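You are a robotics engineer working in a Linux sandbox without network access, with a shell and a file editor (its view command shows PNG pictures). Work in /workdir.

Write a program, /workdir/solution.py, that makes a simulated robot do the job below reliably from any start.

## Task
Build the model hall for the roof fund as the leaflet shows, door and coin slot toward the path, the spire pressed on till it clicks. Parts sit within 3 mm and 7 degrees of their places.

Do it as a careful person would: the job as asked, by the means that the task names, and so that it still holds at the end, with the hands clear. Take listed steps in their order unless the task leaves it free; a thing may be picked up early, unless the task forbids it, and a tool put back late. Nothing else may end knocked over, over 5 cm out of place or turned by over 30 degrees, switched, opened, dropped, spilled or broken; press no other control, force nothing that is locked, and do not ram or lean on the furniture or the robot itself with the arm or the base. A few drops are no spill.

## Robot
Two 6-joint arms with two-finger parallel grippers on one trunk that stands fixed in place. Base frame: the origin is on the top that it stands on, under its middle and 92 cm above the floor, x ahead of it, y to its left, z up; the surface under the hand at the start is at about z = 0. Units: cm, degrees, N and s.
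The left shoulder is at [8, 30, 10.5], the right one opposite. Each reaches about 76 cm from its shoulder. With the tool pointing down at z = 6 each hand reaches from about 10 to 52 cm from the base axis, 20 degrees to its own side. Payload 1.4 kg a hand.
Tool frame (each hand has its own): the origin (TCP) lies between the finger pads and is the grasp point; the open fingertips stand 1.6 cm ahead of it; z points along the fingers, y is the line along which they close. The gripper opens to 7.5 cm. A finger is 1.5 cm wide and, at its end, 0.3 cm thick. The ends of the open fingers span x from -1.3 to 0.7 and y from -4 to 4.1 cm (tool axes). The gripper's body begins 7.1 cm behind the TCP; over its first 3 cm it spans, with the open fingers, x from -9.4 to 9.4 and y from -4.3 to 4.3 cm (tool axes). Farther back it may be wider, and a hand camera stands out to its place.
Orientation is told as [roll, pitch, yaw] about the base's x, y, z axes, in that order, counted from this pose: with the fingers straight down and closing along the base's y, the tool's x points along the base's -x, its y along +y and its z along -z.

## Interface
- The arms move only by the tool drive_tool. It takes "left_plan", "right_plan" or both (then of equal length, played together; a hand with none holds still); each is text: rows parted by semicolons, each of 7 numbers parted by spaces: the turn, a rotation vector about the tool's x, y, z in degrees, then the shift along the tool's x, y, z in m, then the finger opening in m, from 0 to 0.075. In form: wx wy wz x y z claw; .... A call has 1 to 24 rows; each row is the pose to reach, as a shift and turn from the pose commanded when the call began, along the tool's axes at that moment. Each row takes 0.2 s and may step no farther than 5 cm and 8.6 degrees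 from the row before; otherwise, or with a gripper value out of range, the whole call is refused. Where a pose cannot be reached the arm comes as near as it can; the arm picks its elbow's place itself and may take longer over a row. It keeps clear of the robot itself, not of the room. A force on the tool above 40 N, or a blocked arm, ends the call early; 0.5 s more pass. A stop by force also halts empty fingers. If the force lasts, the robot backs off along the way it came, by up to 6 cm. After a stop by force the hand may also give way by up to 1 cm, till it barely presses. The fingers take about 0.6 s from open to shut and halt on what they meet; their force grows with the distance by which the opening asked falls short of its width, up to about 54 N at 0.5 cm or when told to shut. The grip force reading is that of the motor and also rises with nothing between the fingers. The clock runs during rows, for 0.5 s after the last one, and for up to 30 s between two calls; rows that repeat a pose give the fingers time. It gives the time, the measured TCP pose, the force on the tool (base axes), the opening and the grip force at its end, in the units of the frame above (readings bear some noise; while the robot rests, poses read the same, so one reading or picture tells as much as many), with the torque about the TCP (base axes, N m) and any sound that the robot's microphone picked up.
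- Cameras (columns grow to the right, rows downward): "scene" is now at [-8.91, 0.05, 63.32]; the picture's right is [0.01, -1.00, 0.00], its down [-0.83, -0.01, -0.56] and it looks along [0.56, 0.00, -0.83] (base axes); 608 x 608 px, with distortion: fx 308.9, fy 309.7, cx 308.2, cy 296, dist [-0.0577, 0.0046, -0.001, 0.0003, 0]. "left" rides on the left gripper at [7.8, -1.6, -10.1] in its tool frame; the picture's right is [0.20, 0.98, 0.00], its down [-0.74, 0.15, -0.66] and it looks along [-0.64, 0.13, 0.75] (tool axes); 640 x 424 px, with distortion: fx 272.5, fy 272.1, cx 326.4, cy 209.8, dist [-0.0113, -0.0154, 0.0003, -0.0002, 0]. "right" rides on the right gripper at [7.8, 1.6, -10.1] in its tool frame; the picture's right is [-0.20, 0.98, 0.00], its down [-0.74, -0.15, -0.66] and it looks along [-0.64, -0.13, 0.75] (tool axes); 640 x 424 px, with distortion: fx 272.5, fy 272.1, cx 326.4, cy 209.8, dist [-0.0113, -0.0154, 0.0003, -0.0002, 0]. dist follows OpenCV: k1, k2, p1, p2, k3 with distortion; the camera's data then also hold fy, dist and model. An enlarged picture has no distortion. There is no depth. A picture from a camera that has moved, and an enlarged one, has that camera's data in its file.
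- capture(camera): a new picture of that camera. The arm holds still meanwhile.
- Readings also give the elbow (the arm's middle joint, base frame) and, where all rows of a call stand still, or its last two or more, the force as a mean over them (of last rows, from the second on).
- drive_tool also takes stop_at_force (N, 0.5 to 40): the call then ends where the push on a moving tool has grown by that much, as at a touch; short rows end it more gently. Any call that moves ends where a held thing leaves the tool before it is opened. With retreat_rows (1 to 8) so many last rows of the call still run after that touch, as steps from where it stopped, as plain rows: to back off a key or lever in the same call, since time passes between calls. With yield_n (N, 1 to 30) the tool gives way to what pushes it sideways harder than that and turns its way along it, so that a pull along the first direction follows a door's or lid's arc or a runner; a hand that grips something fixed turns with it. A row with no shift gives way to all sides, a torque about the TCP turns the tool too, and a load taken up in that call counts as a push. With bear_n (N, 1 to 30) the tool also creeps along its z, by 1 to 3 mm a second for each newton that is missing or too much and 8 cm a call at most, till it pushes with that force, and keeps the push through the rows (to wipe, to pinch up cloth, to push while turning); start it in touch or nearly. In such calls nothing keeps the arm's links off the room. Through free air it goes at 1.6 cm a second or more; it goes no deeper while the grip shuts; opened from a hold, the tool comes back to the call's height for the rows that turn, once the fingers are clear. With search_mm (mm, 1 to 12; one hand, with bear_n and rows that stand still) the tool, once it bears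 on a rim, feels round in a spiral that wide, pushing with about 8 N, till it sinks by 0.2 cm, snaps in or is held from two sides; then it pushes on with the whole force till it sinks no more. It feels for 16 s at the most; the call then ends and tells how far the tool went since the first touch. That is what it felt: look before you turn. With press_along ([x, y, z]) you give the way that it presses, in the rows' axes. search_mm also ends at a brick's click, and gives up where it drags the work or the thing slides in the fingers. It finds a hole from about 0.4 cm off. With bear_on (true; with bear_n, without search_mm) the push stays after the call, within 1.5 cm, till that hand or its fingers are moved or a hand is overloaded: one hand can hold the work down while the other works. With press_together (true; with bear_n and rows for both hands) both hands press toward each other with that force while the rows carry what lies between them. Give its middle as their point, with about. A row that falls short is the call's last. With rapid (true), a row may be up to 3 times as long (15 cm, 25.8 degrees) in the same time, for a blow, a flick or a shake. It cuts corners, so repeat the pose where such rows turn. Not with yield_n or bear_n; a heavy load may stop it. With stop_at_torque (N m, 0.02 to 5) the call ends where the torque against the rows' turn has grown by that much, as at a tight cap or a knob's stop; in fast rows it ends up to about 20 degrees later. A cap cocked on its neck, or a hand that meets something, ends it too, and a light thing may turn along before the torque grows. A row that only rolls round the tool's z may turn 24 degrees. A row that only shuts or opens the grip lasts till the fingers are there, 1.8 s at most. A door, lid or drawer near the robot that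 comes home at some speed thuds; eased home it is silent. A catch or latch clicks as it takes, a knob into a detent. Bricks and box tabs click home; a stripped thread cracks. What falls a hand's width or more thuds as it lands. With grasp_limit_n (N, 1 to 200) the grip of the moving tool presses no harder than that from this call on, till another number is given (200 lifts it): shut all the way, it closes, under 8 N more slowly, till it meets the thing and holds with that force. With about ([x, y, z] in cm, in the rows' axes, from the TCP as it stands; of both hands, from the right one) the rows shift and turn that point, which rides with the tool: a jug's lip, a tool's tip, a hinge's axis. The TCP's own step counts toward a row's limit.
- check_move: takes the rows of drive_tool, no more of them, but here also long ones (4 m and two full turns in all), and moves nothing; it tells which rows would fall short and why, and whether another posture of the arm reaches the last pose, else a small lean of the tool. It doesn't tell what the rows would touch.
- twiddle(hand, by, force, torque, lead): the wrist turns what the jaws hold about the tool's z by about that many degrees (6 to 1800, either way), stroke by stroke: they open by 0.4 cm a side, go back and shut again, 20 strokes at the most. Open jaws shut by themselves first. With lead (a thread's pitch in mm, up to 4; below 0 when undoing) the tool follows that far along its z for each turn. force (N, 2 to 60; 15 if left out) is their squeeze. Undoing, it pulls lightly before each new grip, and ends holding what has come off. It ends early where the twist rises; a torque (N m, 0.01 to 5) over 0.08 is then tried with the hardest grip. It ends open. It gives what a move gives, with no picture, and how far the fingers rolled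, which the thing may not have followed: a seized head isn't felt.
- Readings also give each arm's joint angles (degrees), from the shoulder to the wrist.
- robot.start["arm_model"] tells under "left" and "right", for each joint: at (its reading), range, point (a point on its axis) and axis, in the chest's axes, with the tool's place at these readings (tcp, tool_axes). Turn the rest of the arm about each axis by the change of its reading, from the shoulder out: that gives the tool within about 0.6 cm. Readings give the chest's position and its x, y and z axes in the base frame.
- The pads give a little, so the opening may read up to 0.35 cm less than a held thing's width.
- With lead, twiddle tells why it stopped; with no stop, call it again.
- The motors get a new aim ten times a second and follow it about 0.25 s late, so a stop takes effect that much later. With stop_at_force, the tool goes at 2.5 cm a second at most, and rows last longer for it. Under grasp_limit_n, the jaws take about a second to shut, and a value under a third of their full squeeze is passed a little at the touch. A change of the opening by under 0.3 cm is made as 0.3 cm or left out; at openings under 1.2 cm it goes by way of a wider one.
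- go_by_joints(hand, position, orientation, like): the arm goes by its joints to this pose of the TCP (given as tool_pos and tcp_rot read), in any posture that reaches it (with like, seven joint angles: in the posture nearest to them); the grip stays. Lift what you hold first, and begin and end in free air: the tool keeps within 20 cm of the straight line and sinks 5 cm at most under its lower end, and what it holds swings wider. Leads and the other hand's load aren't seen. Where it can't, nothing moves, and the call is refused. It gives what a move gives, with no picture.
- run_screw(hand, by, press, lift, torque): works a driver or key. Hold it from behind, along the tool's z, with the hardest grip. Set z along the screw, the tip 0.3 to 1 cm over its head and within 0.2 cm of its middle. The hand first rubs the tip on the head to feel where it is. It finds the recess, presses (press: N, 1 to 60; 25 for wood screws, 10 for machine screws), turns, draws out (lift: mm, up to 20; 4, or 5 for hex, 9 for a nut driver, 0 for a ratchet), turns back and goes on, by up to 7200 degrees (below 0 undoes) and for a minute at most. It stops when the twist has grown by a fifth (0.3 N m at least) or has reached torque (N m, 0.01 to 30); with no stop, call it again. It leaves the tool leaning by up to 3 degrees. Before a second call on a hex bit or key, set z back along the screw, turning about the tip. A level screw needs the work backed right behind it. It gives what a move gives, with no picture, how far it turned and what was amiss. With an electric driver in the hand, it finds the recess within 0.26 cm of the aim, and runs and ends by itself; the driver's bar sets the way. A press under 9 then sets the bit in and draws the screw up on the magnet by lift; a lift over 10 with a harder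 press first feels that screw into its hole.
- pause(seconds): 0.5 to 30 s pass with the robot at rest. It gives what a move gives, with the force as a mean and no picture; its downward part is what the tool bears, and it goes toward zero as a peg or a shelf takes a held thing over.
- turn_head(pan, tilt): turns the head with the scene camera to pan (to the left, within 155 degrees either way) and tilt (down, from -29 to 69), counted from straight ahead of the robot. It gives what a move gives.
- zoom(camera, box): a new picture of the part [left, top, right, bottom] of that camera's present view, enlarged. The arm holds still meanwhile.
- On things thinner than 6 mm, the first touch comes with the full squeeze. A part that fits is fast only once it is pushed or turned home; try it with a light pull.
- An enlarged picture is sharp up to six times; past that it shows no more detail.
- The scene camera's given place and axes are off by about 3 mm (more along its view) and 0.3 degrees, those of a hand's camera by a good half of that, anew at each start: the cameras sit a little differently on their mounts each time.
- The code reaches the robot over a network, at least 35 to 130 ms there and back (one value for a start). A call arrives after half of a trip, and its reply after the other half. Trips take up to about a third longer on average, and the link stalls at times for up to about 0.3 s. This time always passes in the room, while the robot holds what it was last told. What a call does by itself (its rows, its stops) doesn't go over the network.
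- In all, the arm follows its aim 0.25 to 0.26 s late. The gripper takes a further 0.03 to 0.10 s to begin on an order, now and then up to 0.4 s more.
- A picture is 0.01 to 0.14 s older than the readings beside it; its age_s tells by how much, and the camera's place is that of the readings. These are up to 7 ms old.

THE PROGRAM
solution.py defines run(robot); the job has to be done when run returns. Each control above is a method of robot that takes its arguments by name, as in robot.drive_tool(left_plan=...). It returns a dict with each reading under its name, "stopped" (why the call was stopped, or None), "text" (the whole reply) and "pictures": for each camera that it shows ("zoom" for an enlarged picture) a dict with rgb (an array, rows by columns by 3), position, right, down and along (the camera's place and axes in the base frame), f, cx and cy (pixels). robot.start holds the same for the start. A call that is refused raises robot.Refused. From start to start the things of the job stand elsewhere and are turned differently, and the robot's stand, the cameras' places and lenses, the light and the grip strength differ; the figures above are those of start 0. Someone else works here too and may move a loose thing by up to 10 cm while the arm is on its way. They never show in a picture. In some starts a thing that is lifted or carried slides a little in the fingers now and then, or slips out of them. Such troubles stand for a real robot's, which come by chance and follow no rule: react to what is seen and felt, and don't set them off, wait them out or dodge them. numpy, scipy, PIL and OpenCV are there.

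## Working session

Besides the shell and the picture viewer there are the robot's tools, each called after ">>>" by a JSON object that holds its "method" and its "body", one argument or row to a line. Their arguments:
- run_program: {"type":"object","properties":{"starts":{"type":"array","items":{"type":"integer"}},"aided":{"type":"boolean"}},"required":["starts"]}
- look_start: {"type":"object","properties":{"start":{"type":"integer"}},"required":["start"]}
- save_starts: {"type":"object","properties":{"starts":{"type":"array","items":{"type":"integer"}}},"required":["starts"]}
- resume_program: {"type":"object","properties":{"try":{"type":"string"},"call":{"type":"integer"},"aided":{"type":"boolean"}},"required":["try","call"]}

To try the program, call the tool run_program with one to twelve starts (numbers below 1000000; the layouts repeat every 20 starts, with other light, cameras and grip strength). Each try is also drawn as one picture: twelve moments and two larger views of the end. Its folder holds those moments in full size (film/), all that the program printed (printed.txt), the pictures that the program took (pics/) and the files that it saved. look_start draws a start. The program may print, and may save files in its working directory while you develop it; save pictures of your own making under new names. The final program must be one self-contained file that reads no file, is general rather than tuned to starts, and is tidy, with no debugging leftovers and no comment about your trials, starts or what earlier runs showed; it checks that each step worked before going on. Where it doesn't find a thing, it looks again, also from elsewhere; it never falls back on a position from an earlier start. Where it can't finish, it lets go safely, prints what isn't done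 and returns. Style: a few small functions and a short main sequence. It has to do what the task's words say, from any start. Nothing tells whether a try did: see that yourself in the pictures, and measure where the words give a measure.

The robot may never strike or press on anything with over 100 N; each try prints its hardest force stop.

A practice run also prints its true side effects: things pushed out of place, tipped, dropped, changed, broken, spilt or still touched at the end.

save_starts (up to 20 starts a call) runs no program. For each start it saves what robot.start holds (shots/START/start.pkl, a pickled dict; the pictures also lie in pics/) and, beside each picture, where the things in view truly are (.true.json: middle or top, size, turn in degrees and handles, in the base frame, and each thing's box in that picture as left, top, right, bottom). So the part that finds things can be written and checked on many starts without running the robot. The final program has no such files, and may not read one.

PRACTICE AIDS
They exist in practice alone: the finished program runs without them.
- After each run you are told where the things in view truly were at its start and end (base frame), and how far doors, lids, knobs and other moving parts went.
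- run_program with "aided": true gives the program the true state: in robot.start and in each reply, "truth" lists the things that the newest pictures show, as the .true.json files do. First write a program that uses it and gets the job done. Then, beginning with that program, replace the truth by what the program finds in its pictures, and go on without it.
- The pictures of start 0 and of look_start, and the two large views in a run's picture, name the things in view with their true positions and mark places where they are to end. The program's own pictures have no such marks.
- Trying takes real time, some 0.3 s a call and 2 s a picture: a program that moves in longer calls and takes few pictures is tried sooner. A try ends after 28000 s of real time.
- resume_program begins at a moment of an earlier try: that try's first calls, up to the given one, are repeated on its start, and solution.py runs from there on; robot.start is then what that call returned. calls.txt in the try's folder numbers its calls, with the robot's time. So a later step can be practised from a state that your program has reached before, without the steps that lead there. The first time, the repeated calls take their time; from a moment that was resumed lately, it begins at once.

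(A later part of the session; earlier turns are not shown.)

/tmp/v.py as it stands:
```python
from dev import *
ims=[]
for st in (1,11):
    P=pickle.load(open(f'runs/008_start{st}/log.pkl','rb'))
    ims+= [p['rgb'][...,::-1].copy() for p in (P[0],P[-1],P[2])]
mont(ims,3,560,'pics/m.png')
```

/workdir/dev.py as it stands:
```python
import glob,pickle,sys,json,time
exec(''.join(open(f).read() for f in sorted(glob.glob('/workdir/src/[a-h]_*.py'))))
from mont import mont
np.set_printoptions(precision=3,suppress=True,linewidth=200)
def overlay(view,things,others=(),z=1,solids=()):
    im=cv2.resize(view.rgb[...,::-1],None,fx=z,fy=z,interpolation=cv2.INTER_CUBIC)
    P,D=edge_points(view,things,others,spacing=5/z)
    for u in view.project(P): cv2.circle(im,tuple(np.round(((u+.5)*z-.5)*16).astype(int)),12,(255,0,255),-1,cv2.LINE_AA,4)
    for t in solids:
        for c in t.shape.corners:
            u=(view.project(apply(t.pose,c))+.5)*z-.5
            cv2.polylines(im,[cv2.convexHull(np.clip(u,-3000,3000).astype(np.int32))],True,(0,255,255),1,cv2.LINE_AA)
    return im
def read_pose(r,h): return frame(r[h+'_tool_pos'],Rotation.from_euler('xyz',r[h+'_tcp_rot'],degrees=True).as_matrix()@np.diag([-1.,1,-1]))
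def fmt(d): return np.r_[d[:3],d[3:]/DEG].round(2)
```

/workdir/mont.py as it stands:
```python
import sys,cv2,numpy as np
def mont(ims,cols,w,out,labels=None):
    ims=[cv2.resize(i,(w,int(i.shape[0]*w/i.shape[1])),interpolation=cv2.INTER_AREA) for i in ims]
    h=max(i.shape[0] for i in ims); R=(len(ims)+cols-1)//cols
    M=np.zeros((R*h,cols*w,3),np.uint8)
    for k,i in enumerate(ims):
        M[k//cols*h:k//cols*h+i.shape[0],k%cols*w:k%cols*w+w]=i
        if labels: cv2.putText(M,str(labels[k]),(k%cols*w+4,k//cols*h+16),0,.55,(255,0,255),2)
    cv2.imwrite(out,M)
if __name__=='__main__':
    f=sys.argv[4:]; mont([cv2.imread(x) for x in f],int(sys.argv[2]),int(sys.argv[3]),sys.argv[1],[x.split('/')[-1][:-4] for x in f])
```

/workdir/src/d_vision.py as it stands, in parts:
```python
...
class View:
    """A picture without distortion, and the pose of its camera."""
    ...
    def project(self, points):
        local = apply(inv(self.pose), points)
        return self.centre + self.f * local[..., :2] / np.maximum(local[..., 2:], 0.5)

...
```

View /workdir/pics/m.png

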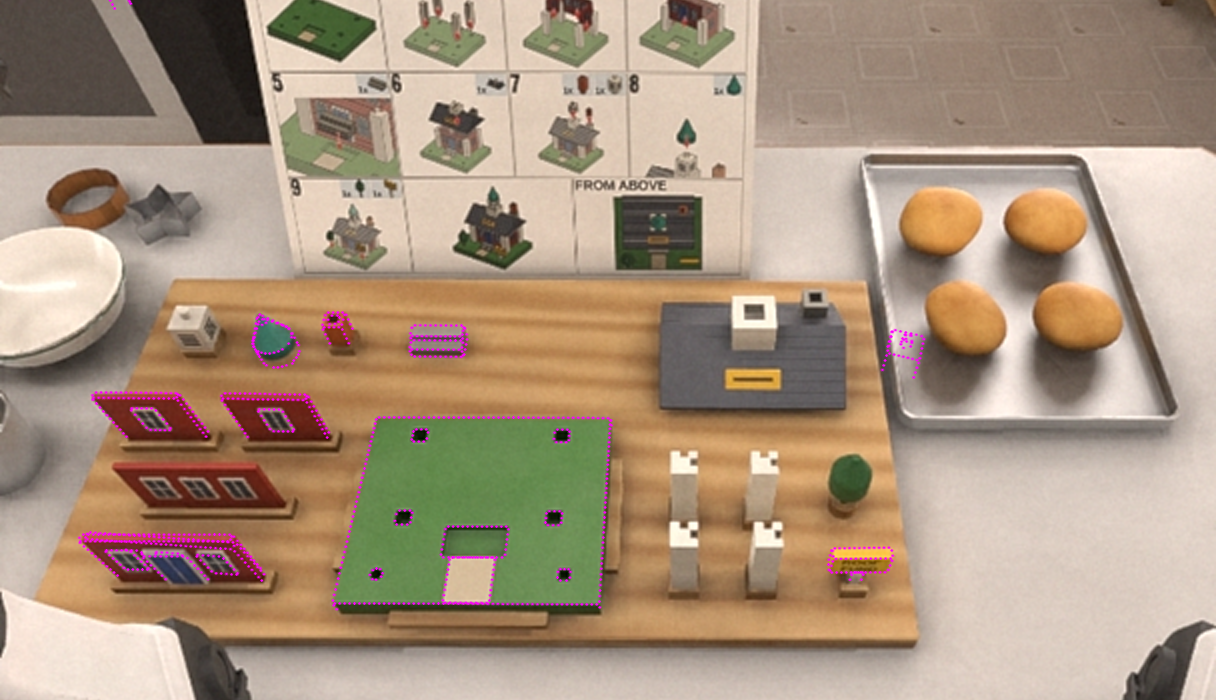

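```bash
cd /workdir; echo $PYTHONPATH; cp /tmp/v.py v.py; python3 v.py; cat shots/0/pics/000_scene.true.json | head -c 3000
```

```text
{"time_s": 0.0, "things": [{"name": "corner post", "centre": [23.8, -9.8, 6.0], "size": [1.8, 1.8, 8.0], "yaw": -90.0, "tilt": 0, "foot_top_z": [2.0, 10.0], "box": [349, 304, 362, 327]}, {"name": "corner post", "centre": [23.8, -15.3, 6.0], "size": [1.8, 1.8, 8.0], "yaw": -90.0, "tilt": 0, "foot_top_z": [2.0, 10.0], "box": [374, 304, 389, 328]}, {"name": "corner post", "centre": [29.3, -9.8, 6.0], "size": [1.8, 1.8, 8.0], "yaw": -90.0, "tilt": 0, "foot_top_z": [2.0, 10.0], "box": [348, 283, 360, 306]}, {"name": "corner post", "centre": [29.3, -15.3, 6.0], "size": [1.8, 1.8, 8.0], "yaw": -90.0, "tilt": 0, "foot_top_z": [2.0, 10.0], "box": [371, 283, 385, 306]}, {"name": "door wall", "centre": [23.8, 25.2, 5.3], "size": [10.1, 0.8, 6.5], "yaw": -90.0, "tilt": 3, "foot_top_z": [2.0, 8.5], "box": [165, 307, 219, 325]}, {"name": "long window wall", "centre": [29.8, 25.2, 5.3], "size": [10.1, 0.5, 6.5], "yaw": -90.0, "tilt": 0, "foot_top_z": [2.0, 8.5], "box": [173, 286, 223, 302]}, {"name": "short window wall", "centre": [35.8, 21.2, 5.3], "size": [6.3, 0.5, 6.5], "yaw": -90.0, "tilt": 0, "foot_top_z": [2.0, 8.5], "box": [204, 265, 236, 281]}, {"name": "short window wall", "centre": [35.8, 30.7, 5.3], "size": [6.3, 0.5, 6.5], "yaw": -90.0, "tilt": 0, "foot_top_z": [2.0, 8.5], "box": [164, 264, 198, 281]}, {"name": "model roof", "centre": [44.3, -15.3, 5.2], "size": [15.0, 11.2, 6.4], "yaw": -90.0, "tilt": 0, "foot_top_z": [2.0, 8.4], "box": [338, 234, 401, 273]}, {"name": "bell tower", "centre": [45.8, 31.2, 4.4], "size": [2.6, 2.6, 4.7], "yaw": -90.0, "tilt": 0, "foot_top_z": [2.0, 6.7], "box": [183, 238, 197, 253]}, {"name": "chimney", "centre":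 [45.8, 19.2, 3.8], "size": [1.6, 1.6, 3.6], "yaw": -90.0, "tilt": 0, "foot_top_z": [2.0, 5.6], "box": [232, 241, 240, 252]}, {"name": "door step", "centre": [45.8, 11.2, 2.8], "size": [4.4, 2.2, 1.6], "yaw": -90.0, "tilt": 0, "foot_top_z": [2.0, 3.6], "box": [259, 245, 275, 256]}, {"name": "lawn sign", "centre": [23.8, -21.8, 4.7], "size": [4.0, 0.8, 5.3], "yaw": -90.0, "tilt": 0, "foot_top_z": [2.0, 7.3], "box": [400, 314, 421, 326]}, {"name": "model tree", "centre": [30.3, -21.8, 5.6], "size": [3.0, 3.0, 7.1], "yaw": -90.0, "tilt": 0, "foot_top_z": [2.0, 9.1], "box": [398, 285, 413, 302]}, {"name": "spire", "centre": [45.8, 25.2, 4.0], "size": [3.2, 3.2, 4.0], "yaw": -90.0, "tilt": 0, "foot_top_z": [2.0, 6.0], "box": [208, 241, 221, 257]}, {"name": "dinner bun", "centre": [49.0, -34.5, 2.2], "corners": [[45.6, -36.3, 2.2], [51.2, -37.4, 1.3], [51.9, -31.8, 2.5], [46.5, -31.8, 2.7]], "top_z": 4.4, "box": [423, 233, 449, 257]}]}
```

View /workdir/pics/m.png

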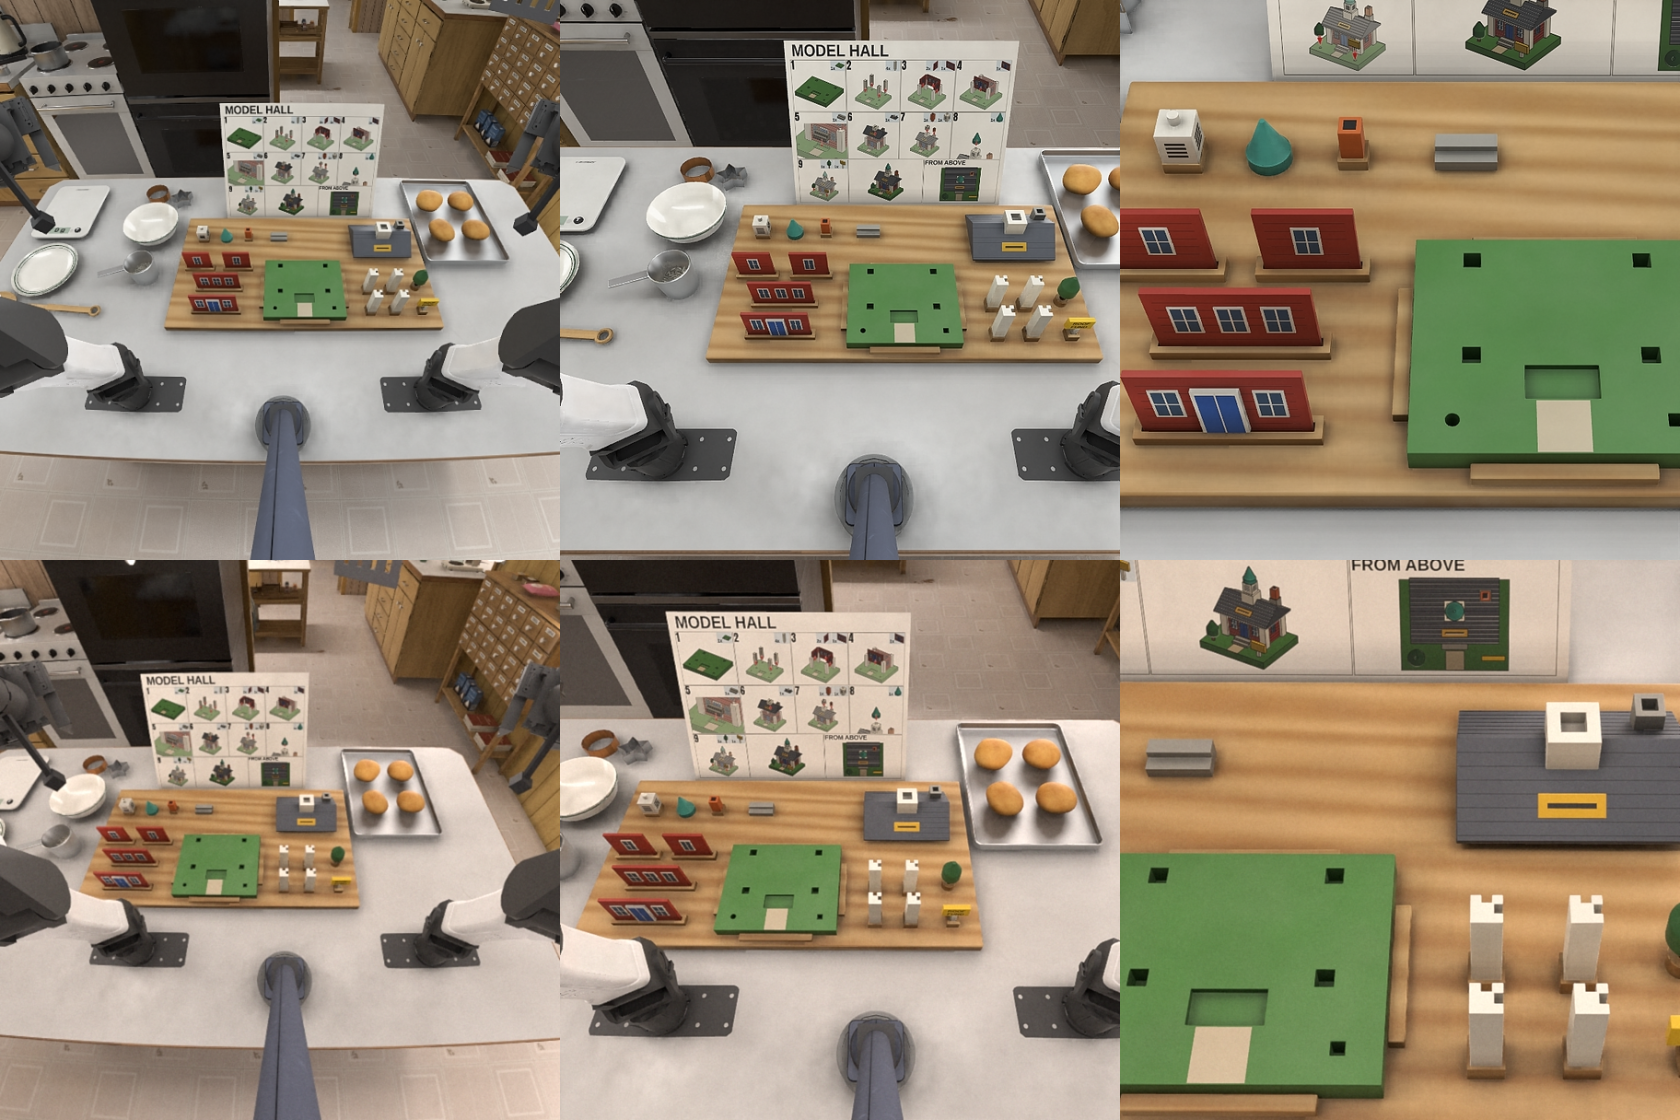

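```bash
cd /workdir; ls runs/006_start7/pics | grep png | head -60 | tr '\n' ' '; python3 mont.py pics/m.png 3 600 start0/pics/000_right.png $(ls runs/006_start7/pics/*_zoom.png | head -40 | awk 'NR%6==1' | head -5); cat meas.py; cat exp3.py
```

```text
000_left.png 000_right.png 000_scene.png 002_scene.png 003_zoom.png 004_zoom.png 005_zoom.png 006_zoom.png 007_zoom.png 010_right.png 012_zoom.png 013_zoom.png 017_right.png 019_zoom.png 020_zoom.png 024_right.png 026_zoom.png 030_right.png 032_zoom.png 036_right.png 039_zoom.png 040_zoom.png 044_left.png 047_zoom.png 048_zoom.png 051_left.png 053_zoom.png 054_zoom.png 058_left.png 060_zoom.png 061_zoom.png 065_left.png 067_zoom.png 068_zoom.png from dev import *
import inspect,functools
B=dict(plate=plate_shape,post=post_shape,roof=roof_shape,tower=tower_shape,chimney=chimney_shape,step=step_shape,sign=sign_shape,tree=tree_shape,spire=spire_shape,
 door=functools.partial(wall_shape,10.1,(-3.1,3.1),True),long=functools.partial(wall_shape,10.1,(-2.85,0,2.85)),short=functools.partial(wall_shape,6.3,(0,)))
lay=[('plate',29.3,5.2),('post',23.8,-9.8),('post',23.8,-15.3),('post',29.3,-9.8),('post',29.3,-15.3),('door',23.8,25.2),('long',29.8,25.2),('short',35.8,21.2),('short',35.8,30.7),('roof',44.3,-15.3),('tower',45.8,31.2),('chimney',45.8,19.2),('step',45.8,11.2),('sign',23.8,-21.8),('tree',30.3,-21.8),('spire',45.8,25.2)]
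things=[Thing(k,B[k](),upright(x,y,2)) for k,x,y in lay]
things[5].pose=things[5].pose@frame(turn=rot((0,3*DEG,0)))
L=pickle.load(open('runs/006_start7/log.pkl','rb'))
groups=[]
for i,(tag,r) in enumerate(L):
    for c,p in r['pictures'].items():
        if tag=='scene hand': continue
        v=View(p)
        if c!='zoom':
            occ=[]
            if c!='scene':
                r=L[i+1][1]
                g=Thing('hand',finger_shape(7.5,.1),read_pose(r,c)); g.held=True; occ=[g]
            groups.append(dict(tag=tag,cam=c,r=r,views=[v],occ=occ,given=v.pose.copy()))
        else: groups[-1]['views'].append(v)
if __name__=='__main__':
  ims=[]
  for g in groups:
    t=time.time(); v=g['views'][0]
    s=register(v,things,things+g['occ'],7 if g['cam']!='scene' else 1)
    corr=v.pose@inv(g['given'])
    for o in g['occ']: o.pose=corr@o.pose
    for w in g['views']: w.pose=v.pose
    print(g['tag'],round(s,2),fmt(offset(g['given'],v.pose)), fmt(offset(read_pose(g['r'],g['cam']),g['occ'][0].pose)) if g['occ'] else '',round(time.time()-t,1))
    ims.append(overlay(v,things,things+g['occ'],1,g['occ']))
  pickle.dump([g['views'][0].pose for g in groups],open('poses.pkl','wb'))
  mont(ims[1:],3,640,'pics/m.png')
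import pickle,time
def ori(yaw,lean): return Rot.from_euler('xyz',[0,-lean,yaw],degrees=True).as_matrix()@DOWN
def px(p,P):
    d=np.array(P)-p['position']; z=d@p['along']
    return p['cx']+p['f']*(d@p['right'])/z, p['cy']+p['f']*(d@p['down'])/z,z
def run(robot):
    K={h:Kin(robot.start,h) for h in ('left','right')}
    log=[]
    def keep(tag,r):
        log.append((tag,r)); return r
    def zoom(cam,p,P,size,tag):
        u,v,z=px(p,P); hh=p['f']*size/z/2; H,W=p['rgb'].shape[:2]; hw=hh*W/H
        u=np.clip(u,hw,W-hw); v=np.clip(v,hh,H-hh)
        keep(tag,robot.zoom(camera=cam,box=[int(u-hw),int(v-hh),int(u+hw),int(v+hh)]))
    def look(h,P,yaw,lean,D,up,zs,tag):
        R=ori(yaw,lean); c=np.array([7.8,1.6 if h=='right' else -1.6,-10.1])
        a=np.radians(up); d=np.array([-np.sin(a),-c[1]/14,np.cos(a)])
        p=np.array(P)-R@(c+D*d)
        try: robot.go_by_joints(hand=h,position=list(p),orientation=[0,-lean,yaw])
        except robot.Refused as e: print(tag,p,e); return
        r=robot.pause(seconds=1)
        print(tag,np.round(p,1),r[h+'_joint angles'])
        r=keep(tag,robot.capture(camera=h)); keep(tag+' r',robot.pause(seconds=.5))
        for Q,s in zs: zoom(h,r['pictures'][h],Q,s,tag)
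        return r
    robot.turn_head(pan=6,tilt=55)
    r=keep('scene',robot.capture(camera='scene')); sp=r['pictures']['scene']
    for P,s in (([29.3,5.2,4],22),([29.3,25,4],20),([27,-15.5,5],19),([44.3,-15.3,5],20),([45.8,21,4],26)): zoom('scene',sp,P,s,'scene')
    look('right',[26.5,-12.5,10],30,5,16,15,[([23.8,-9.8,10],5),([29.3,-15.3,10],5)],'posts')
    look('right',[27,-21.8,6],20,20,19,22,[([23.8,-21.8,5],8),([30.3,-21.8,5],9)],'tree')
    look('right',[44.3,-15.3,6],0,15,21,18,[([44.3,-15.3,8],8)],'roof')
    look('right',[44.3,-15.3,6],80,20,24,25,[([44.3,-15.3,5],14)],'roof2')
    look('right',[29.3,5.2,4],60,5,20,18,[([28,0,4],6),([24,-1,4],6)],'plate')
    look('right',[29.3,5.2,4],0,25,24,22,[([29.3,5.2,4],16)],'plate2')
    for P,s in (([22,4,20],30),): zoom('scene',sp,P,s,'scene hand')
    robot.go_by_joints(hand='right',position=[30,-25,20],orientation=[0,-25,0])
    look('left',[45.8,28.2,4],0,15,17,22,[([45.8,31.2,4.5],6),([45.8,25.2,4],6)],'tower')
    look('left',[45.8,15.2,3],-40,15,17,22,[([45.8,19.2,4],6),([45.8,11.2,3],6)],'step')
    look('left',[29.8,25.2,6],-100,15,22,25,[([23.8,25.2,5],9),([35.8,21.2,5],9)],'walls')
    look('left',[29.3,5.2,4],-80,10,20,20,[([29.3,5.2,4],14)],'plate3')
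    for P,s in (([29,14,18],30),): zoom('scene',sp,P,s,'scene hand')
    print([t for t in log[-1][1]['truth'] if 'base' in t['name']], [t for tag,r in log for t in r.get('truth',[]) if 'base' in t['name']][:1])
    pickle.dump(log,open('log.pkl','wb'))
```

View /workdir/pics/m.png

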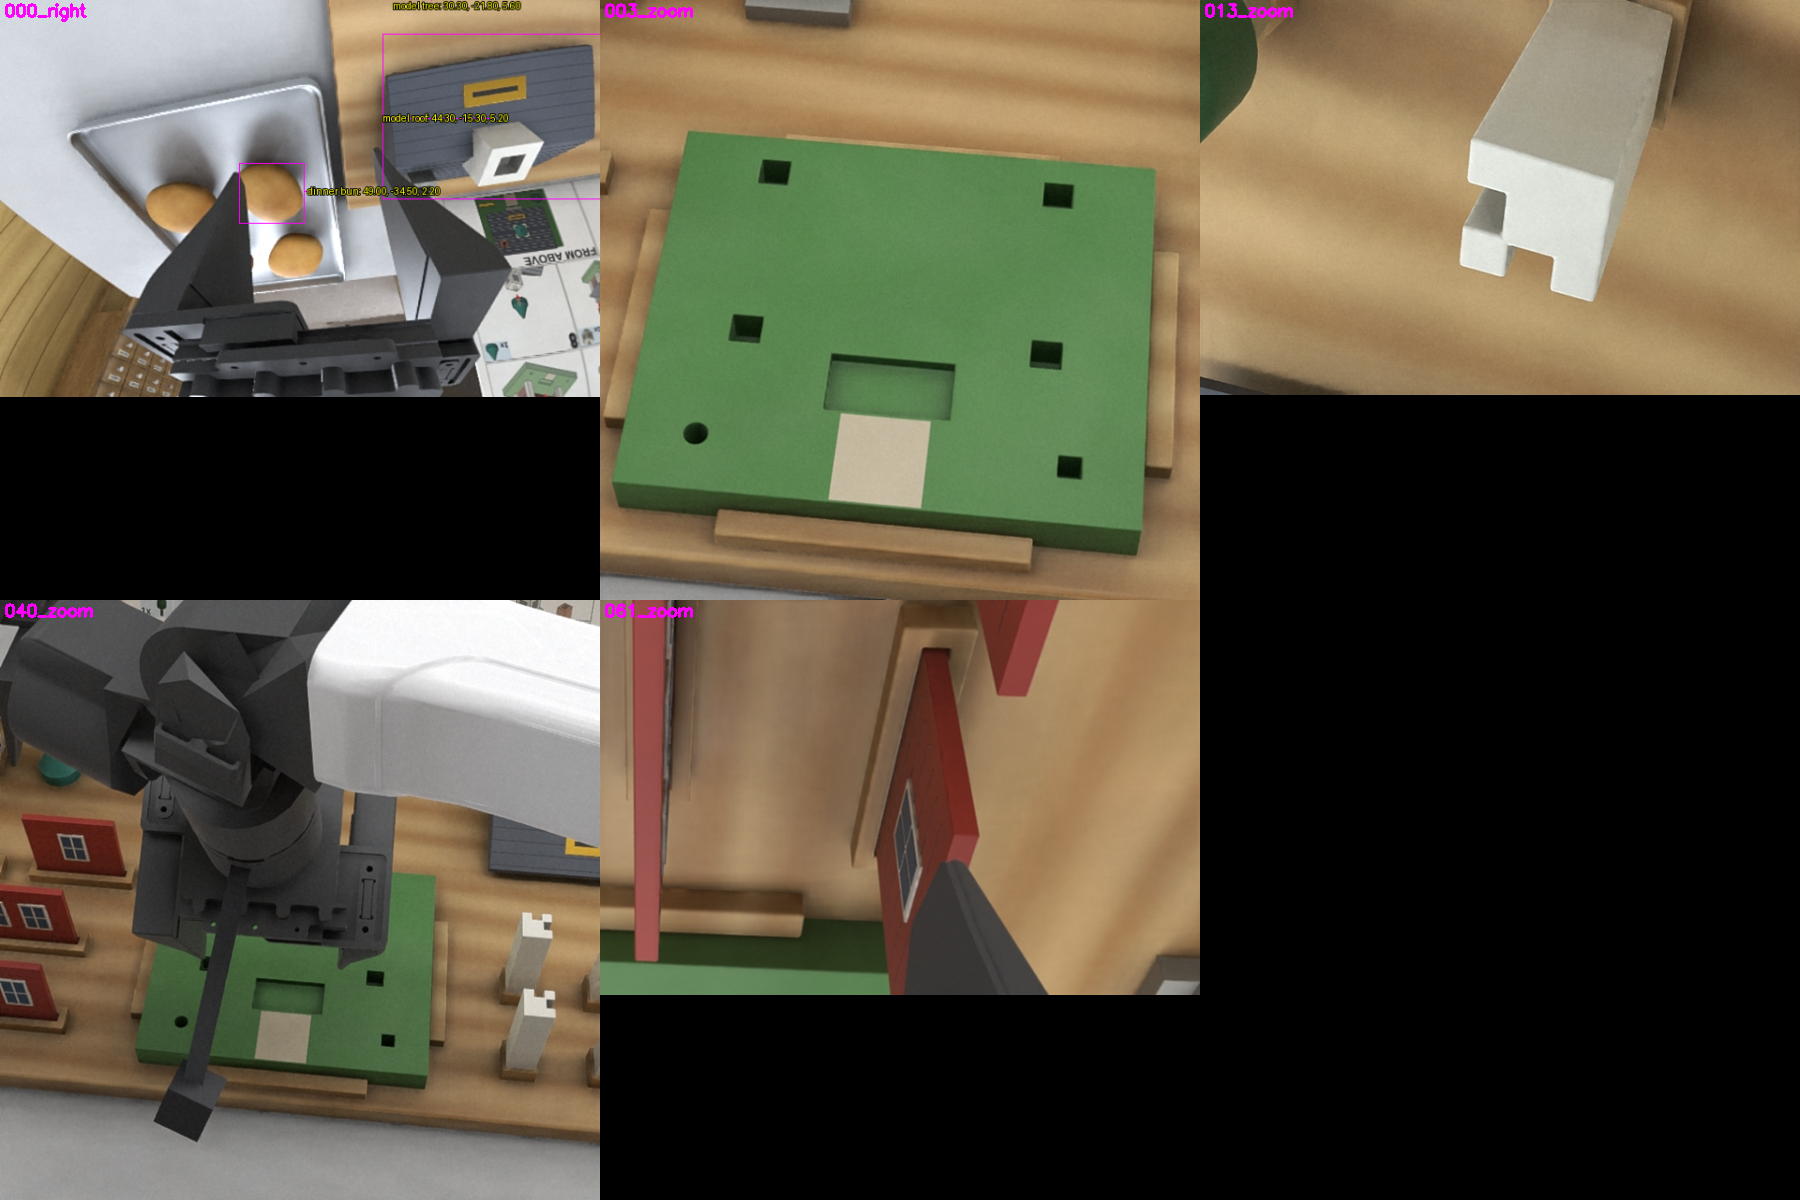

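```bash
cd /workdir
cat > v.py <<'E'
from dev import *
def white(v):
    px=v.rgb.reshape(-1,3).astype(float)[::7]
    sat=1-px.min(1)/(px.max(1)+1); val=px.mean(1)
    m=(sat<0.3)&(val>np.percentile(val,60))&(px.max(1)<250)
    return np.median(px[m],0)
for st in range(20):
    s=pickle.load(open(f'shots/{st}/start.pkl','rb')); v=View(s['pictures']['scene']); w=white(v)
    T=json.load(open(f'shots/{st}/pics/000_scene.true.json'))['things']
    post=[t for t in T if t['name']=='model roof'][0]['centre']; off=np.array(post[:2])-(44.3,-15.3)
    out=[]
    for p in ((33,5.2,4),(39,5,2),(42,-20,4.6),(29.8,25.2,8)):
        u=v.project(np.array(p)+np.r_[off,0]); c=v.rgb[int(u[1]+.5),int(u[0]+.5)]/w
        out.append(cv2.cvtColor(c[None,None].astype(np.float32),cv2.COLOR_RGB2HSV)[0,0].round(2))
    print(st,w,*out, s['head pan, tilt'])
for st in (1,11):
    P=pickle.load(open(f'runs/008_start{st}/log.pkl','rb'))
    for p in P: print(p['f'],p['cx'],p['cy'],p['along'],p['rgb'].mean())
E
python3 v.py
```

```text
0 [176. 178. 180.] [107.92   0.36   0.68] [48.1   0.39  0.68] [232.12   0.12   0.44] [8.56 0.66 0.44] [0.4, 56.2]
1 [199. 197. 194.] [109.54   0.38   0.67] [32.97  0.48  0.78] [214.96   0.13   0.33] [11.11  0.59  0.7 ] [-11.1, 45.5]
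2 [201. 197. 198.] [111.16   0.38   0.69] [33.39  0.47  0.85] [216.16   0.1    0.46] [19.94  0.49  0.76] [10.4, 52.1]
3 [169. 169. 168.] [111.94   0.37   0.66] [69.35  0.31  0.73] [220.84   0.14   0.39] [6.45 0.77 0.42] [-2.1, 51.8]
4 [152. 152. 149.] [108.3    0.39   0.68] [33.77  0.5   0.82] [225.73   0.12   0.47] [7.33 0.72 0.57] [14.8, 50.0]
5 [215. 207. 203.] [111.26   0.37   0.68] [38.41  0.44  0.76] [212.33   0.13   0.4 ] [5.69 0.54 0.8 ] [-4.0, 60.2]
6 [202. 204. 200.] [108.67   0.39   0.69] [67.32  0.36  0.64] [222.51   0.12   0.45] [7.13 0.79 0.45] [6.0, 59.0]
7 [198. 196. 194.] [111.15   0.38   0.67] [33.13  0.46  0.83] [224.37   0.12   0.44] [13.18  0.54  0.67] [2.7, 53.7]
8 [200. 196. 188.] [109.39   0.38   0.67] [34.04  0.49  0.76] [212.84   0.12   0.44] [6.59 0.65 0.6 ] [1.1, 45.8]
9 [235. 233. 228.] [108.13   0.37   0.7 ] [42.85  0.4   0.74] [218.07   0.12   0.49] [7.71 0.74 0.51] [12.8, 49.0]
10 [196. 198. 198.] [110.84   0.38   0.69] [40.58  0.44  0.77] [215.32   0.11   0.45] [6.58 0.79 0.46] [5.4, 53.2]
11 [217. 202. 191.] [108.16   0.38   0.68] [40.12  0.43  0.73] [223.82   0.13   0.5 ] [8.34 0.74 0.51] [22.0, 57.6]
12 [207. 206. 203.] [111.75   0.37   0.68] [85.62  0.39  0.66] [222.67   0.12   0.46] [9.11 0.69 0.44] [4.2, 60.2]
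13 [196. 206. 211.] [110.22   0.38   0.69] [36.54  0.45  0.84] [223.19   0.16   0.45] [14.06  0.55  0.79] [7.5, 56.1]
14 [189. 194. 197.] [111.13   0.38   0.71] [34.91  0.46  0.83] [229.08   0.11   0.47] [13.25  0.59  0.58] [8.0, 57.3]
15 [181. 189. 195.] [111.11   0.38   0.68] [32.06  0.49  0.8 ] [211.41   0.12   0.45] [6.18 0.6  0.76] [2.2, 54.3]
16 [203. 199. 210.] [107.49   0.38   0.69] [35.55  0.43  0.87] [213.5    0.14   0.45] [21.62  0.54  0.56] [2.2, 57.4]
17 [206. 211. 214.] [110.71   0.38   0.71] [34.    0.47  0.83] [221.02   0.13   0.46] [12.29  0.57  0.73] [0.6, 48.9]
18 [201. 199. 195.] [111.27   0.37   0.69] [34.78  0.47  0.8 ] [214.56   0.15   0.47] [7.75 0.58 0.66] [-1.1, 54.7]
19 [207. 196. 190.] [108.48   0.39   0.69] [33.22  0.5   0.81] [221.37   0.12   0.47] [8.39 0.71 0.57] [3.3, 45.5]
328.7 308.2 296.0 [ 0.573  0.    -0.82 ] 129.16838173765004
1226.4 -14.3 310.9 [ 0.573  0.    -0.82 ] 127.40571708362188
1238.5 396.6 311.3 [ 0.573  0.    -0.82 ] 122.52656466412742
1201.8 802.8 310.7 [ 0.573  0.    -0.82 ] 151.0229740160434
459.5 342.2 305.2 [ 0.573  0.    -0.82 ] 138.11109277614267
324.6 308.2 296.0 [ 0.573 -0.001 -0.82 ] 134.2750506766505
1226.5 -14.5 311.1 [ 0.573 -0.001 -0.82 ] 157.7050871421976
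1238.6 397.7 311.3 [ 0.573 -0.001 -0.82 ] 132.567247554536
1209.0 806.4 310.9 [ 0.573 -0.001 -0.82 ] 127.48795122056787
459.4 342.0 306.1 [ 0.573 -0.001 -0.82 ] 145.70961377539243
```

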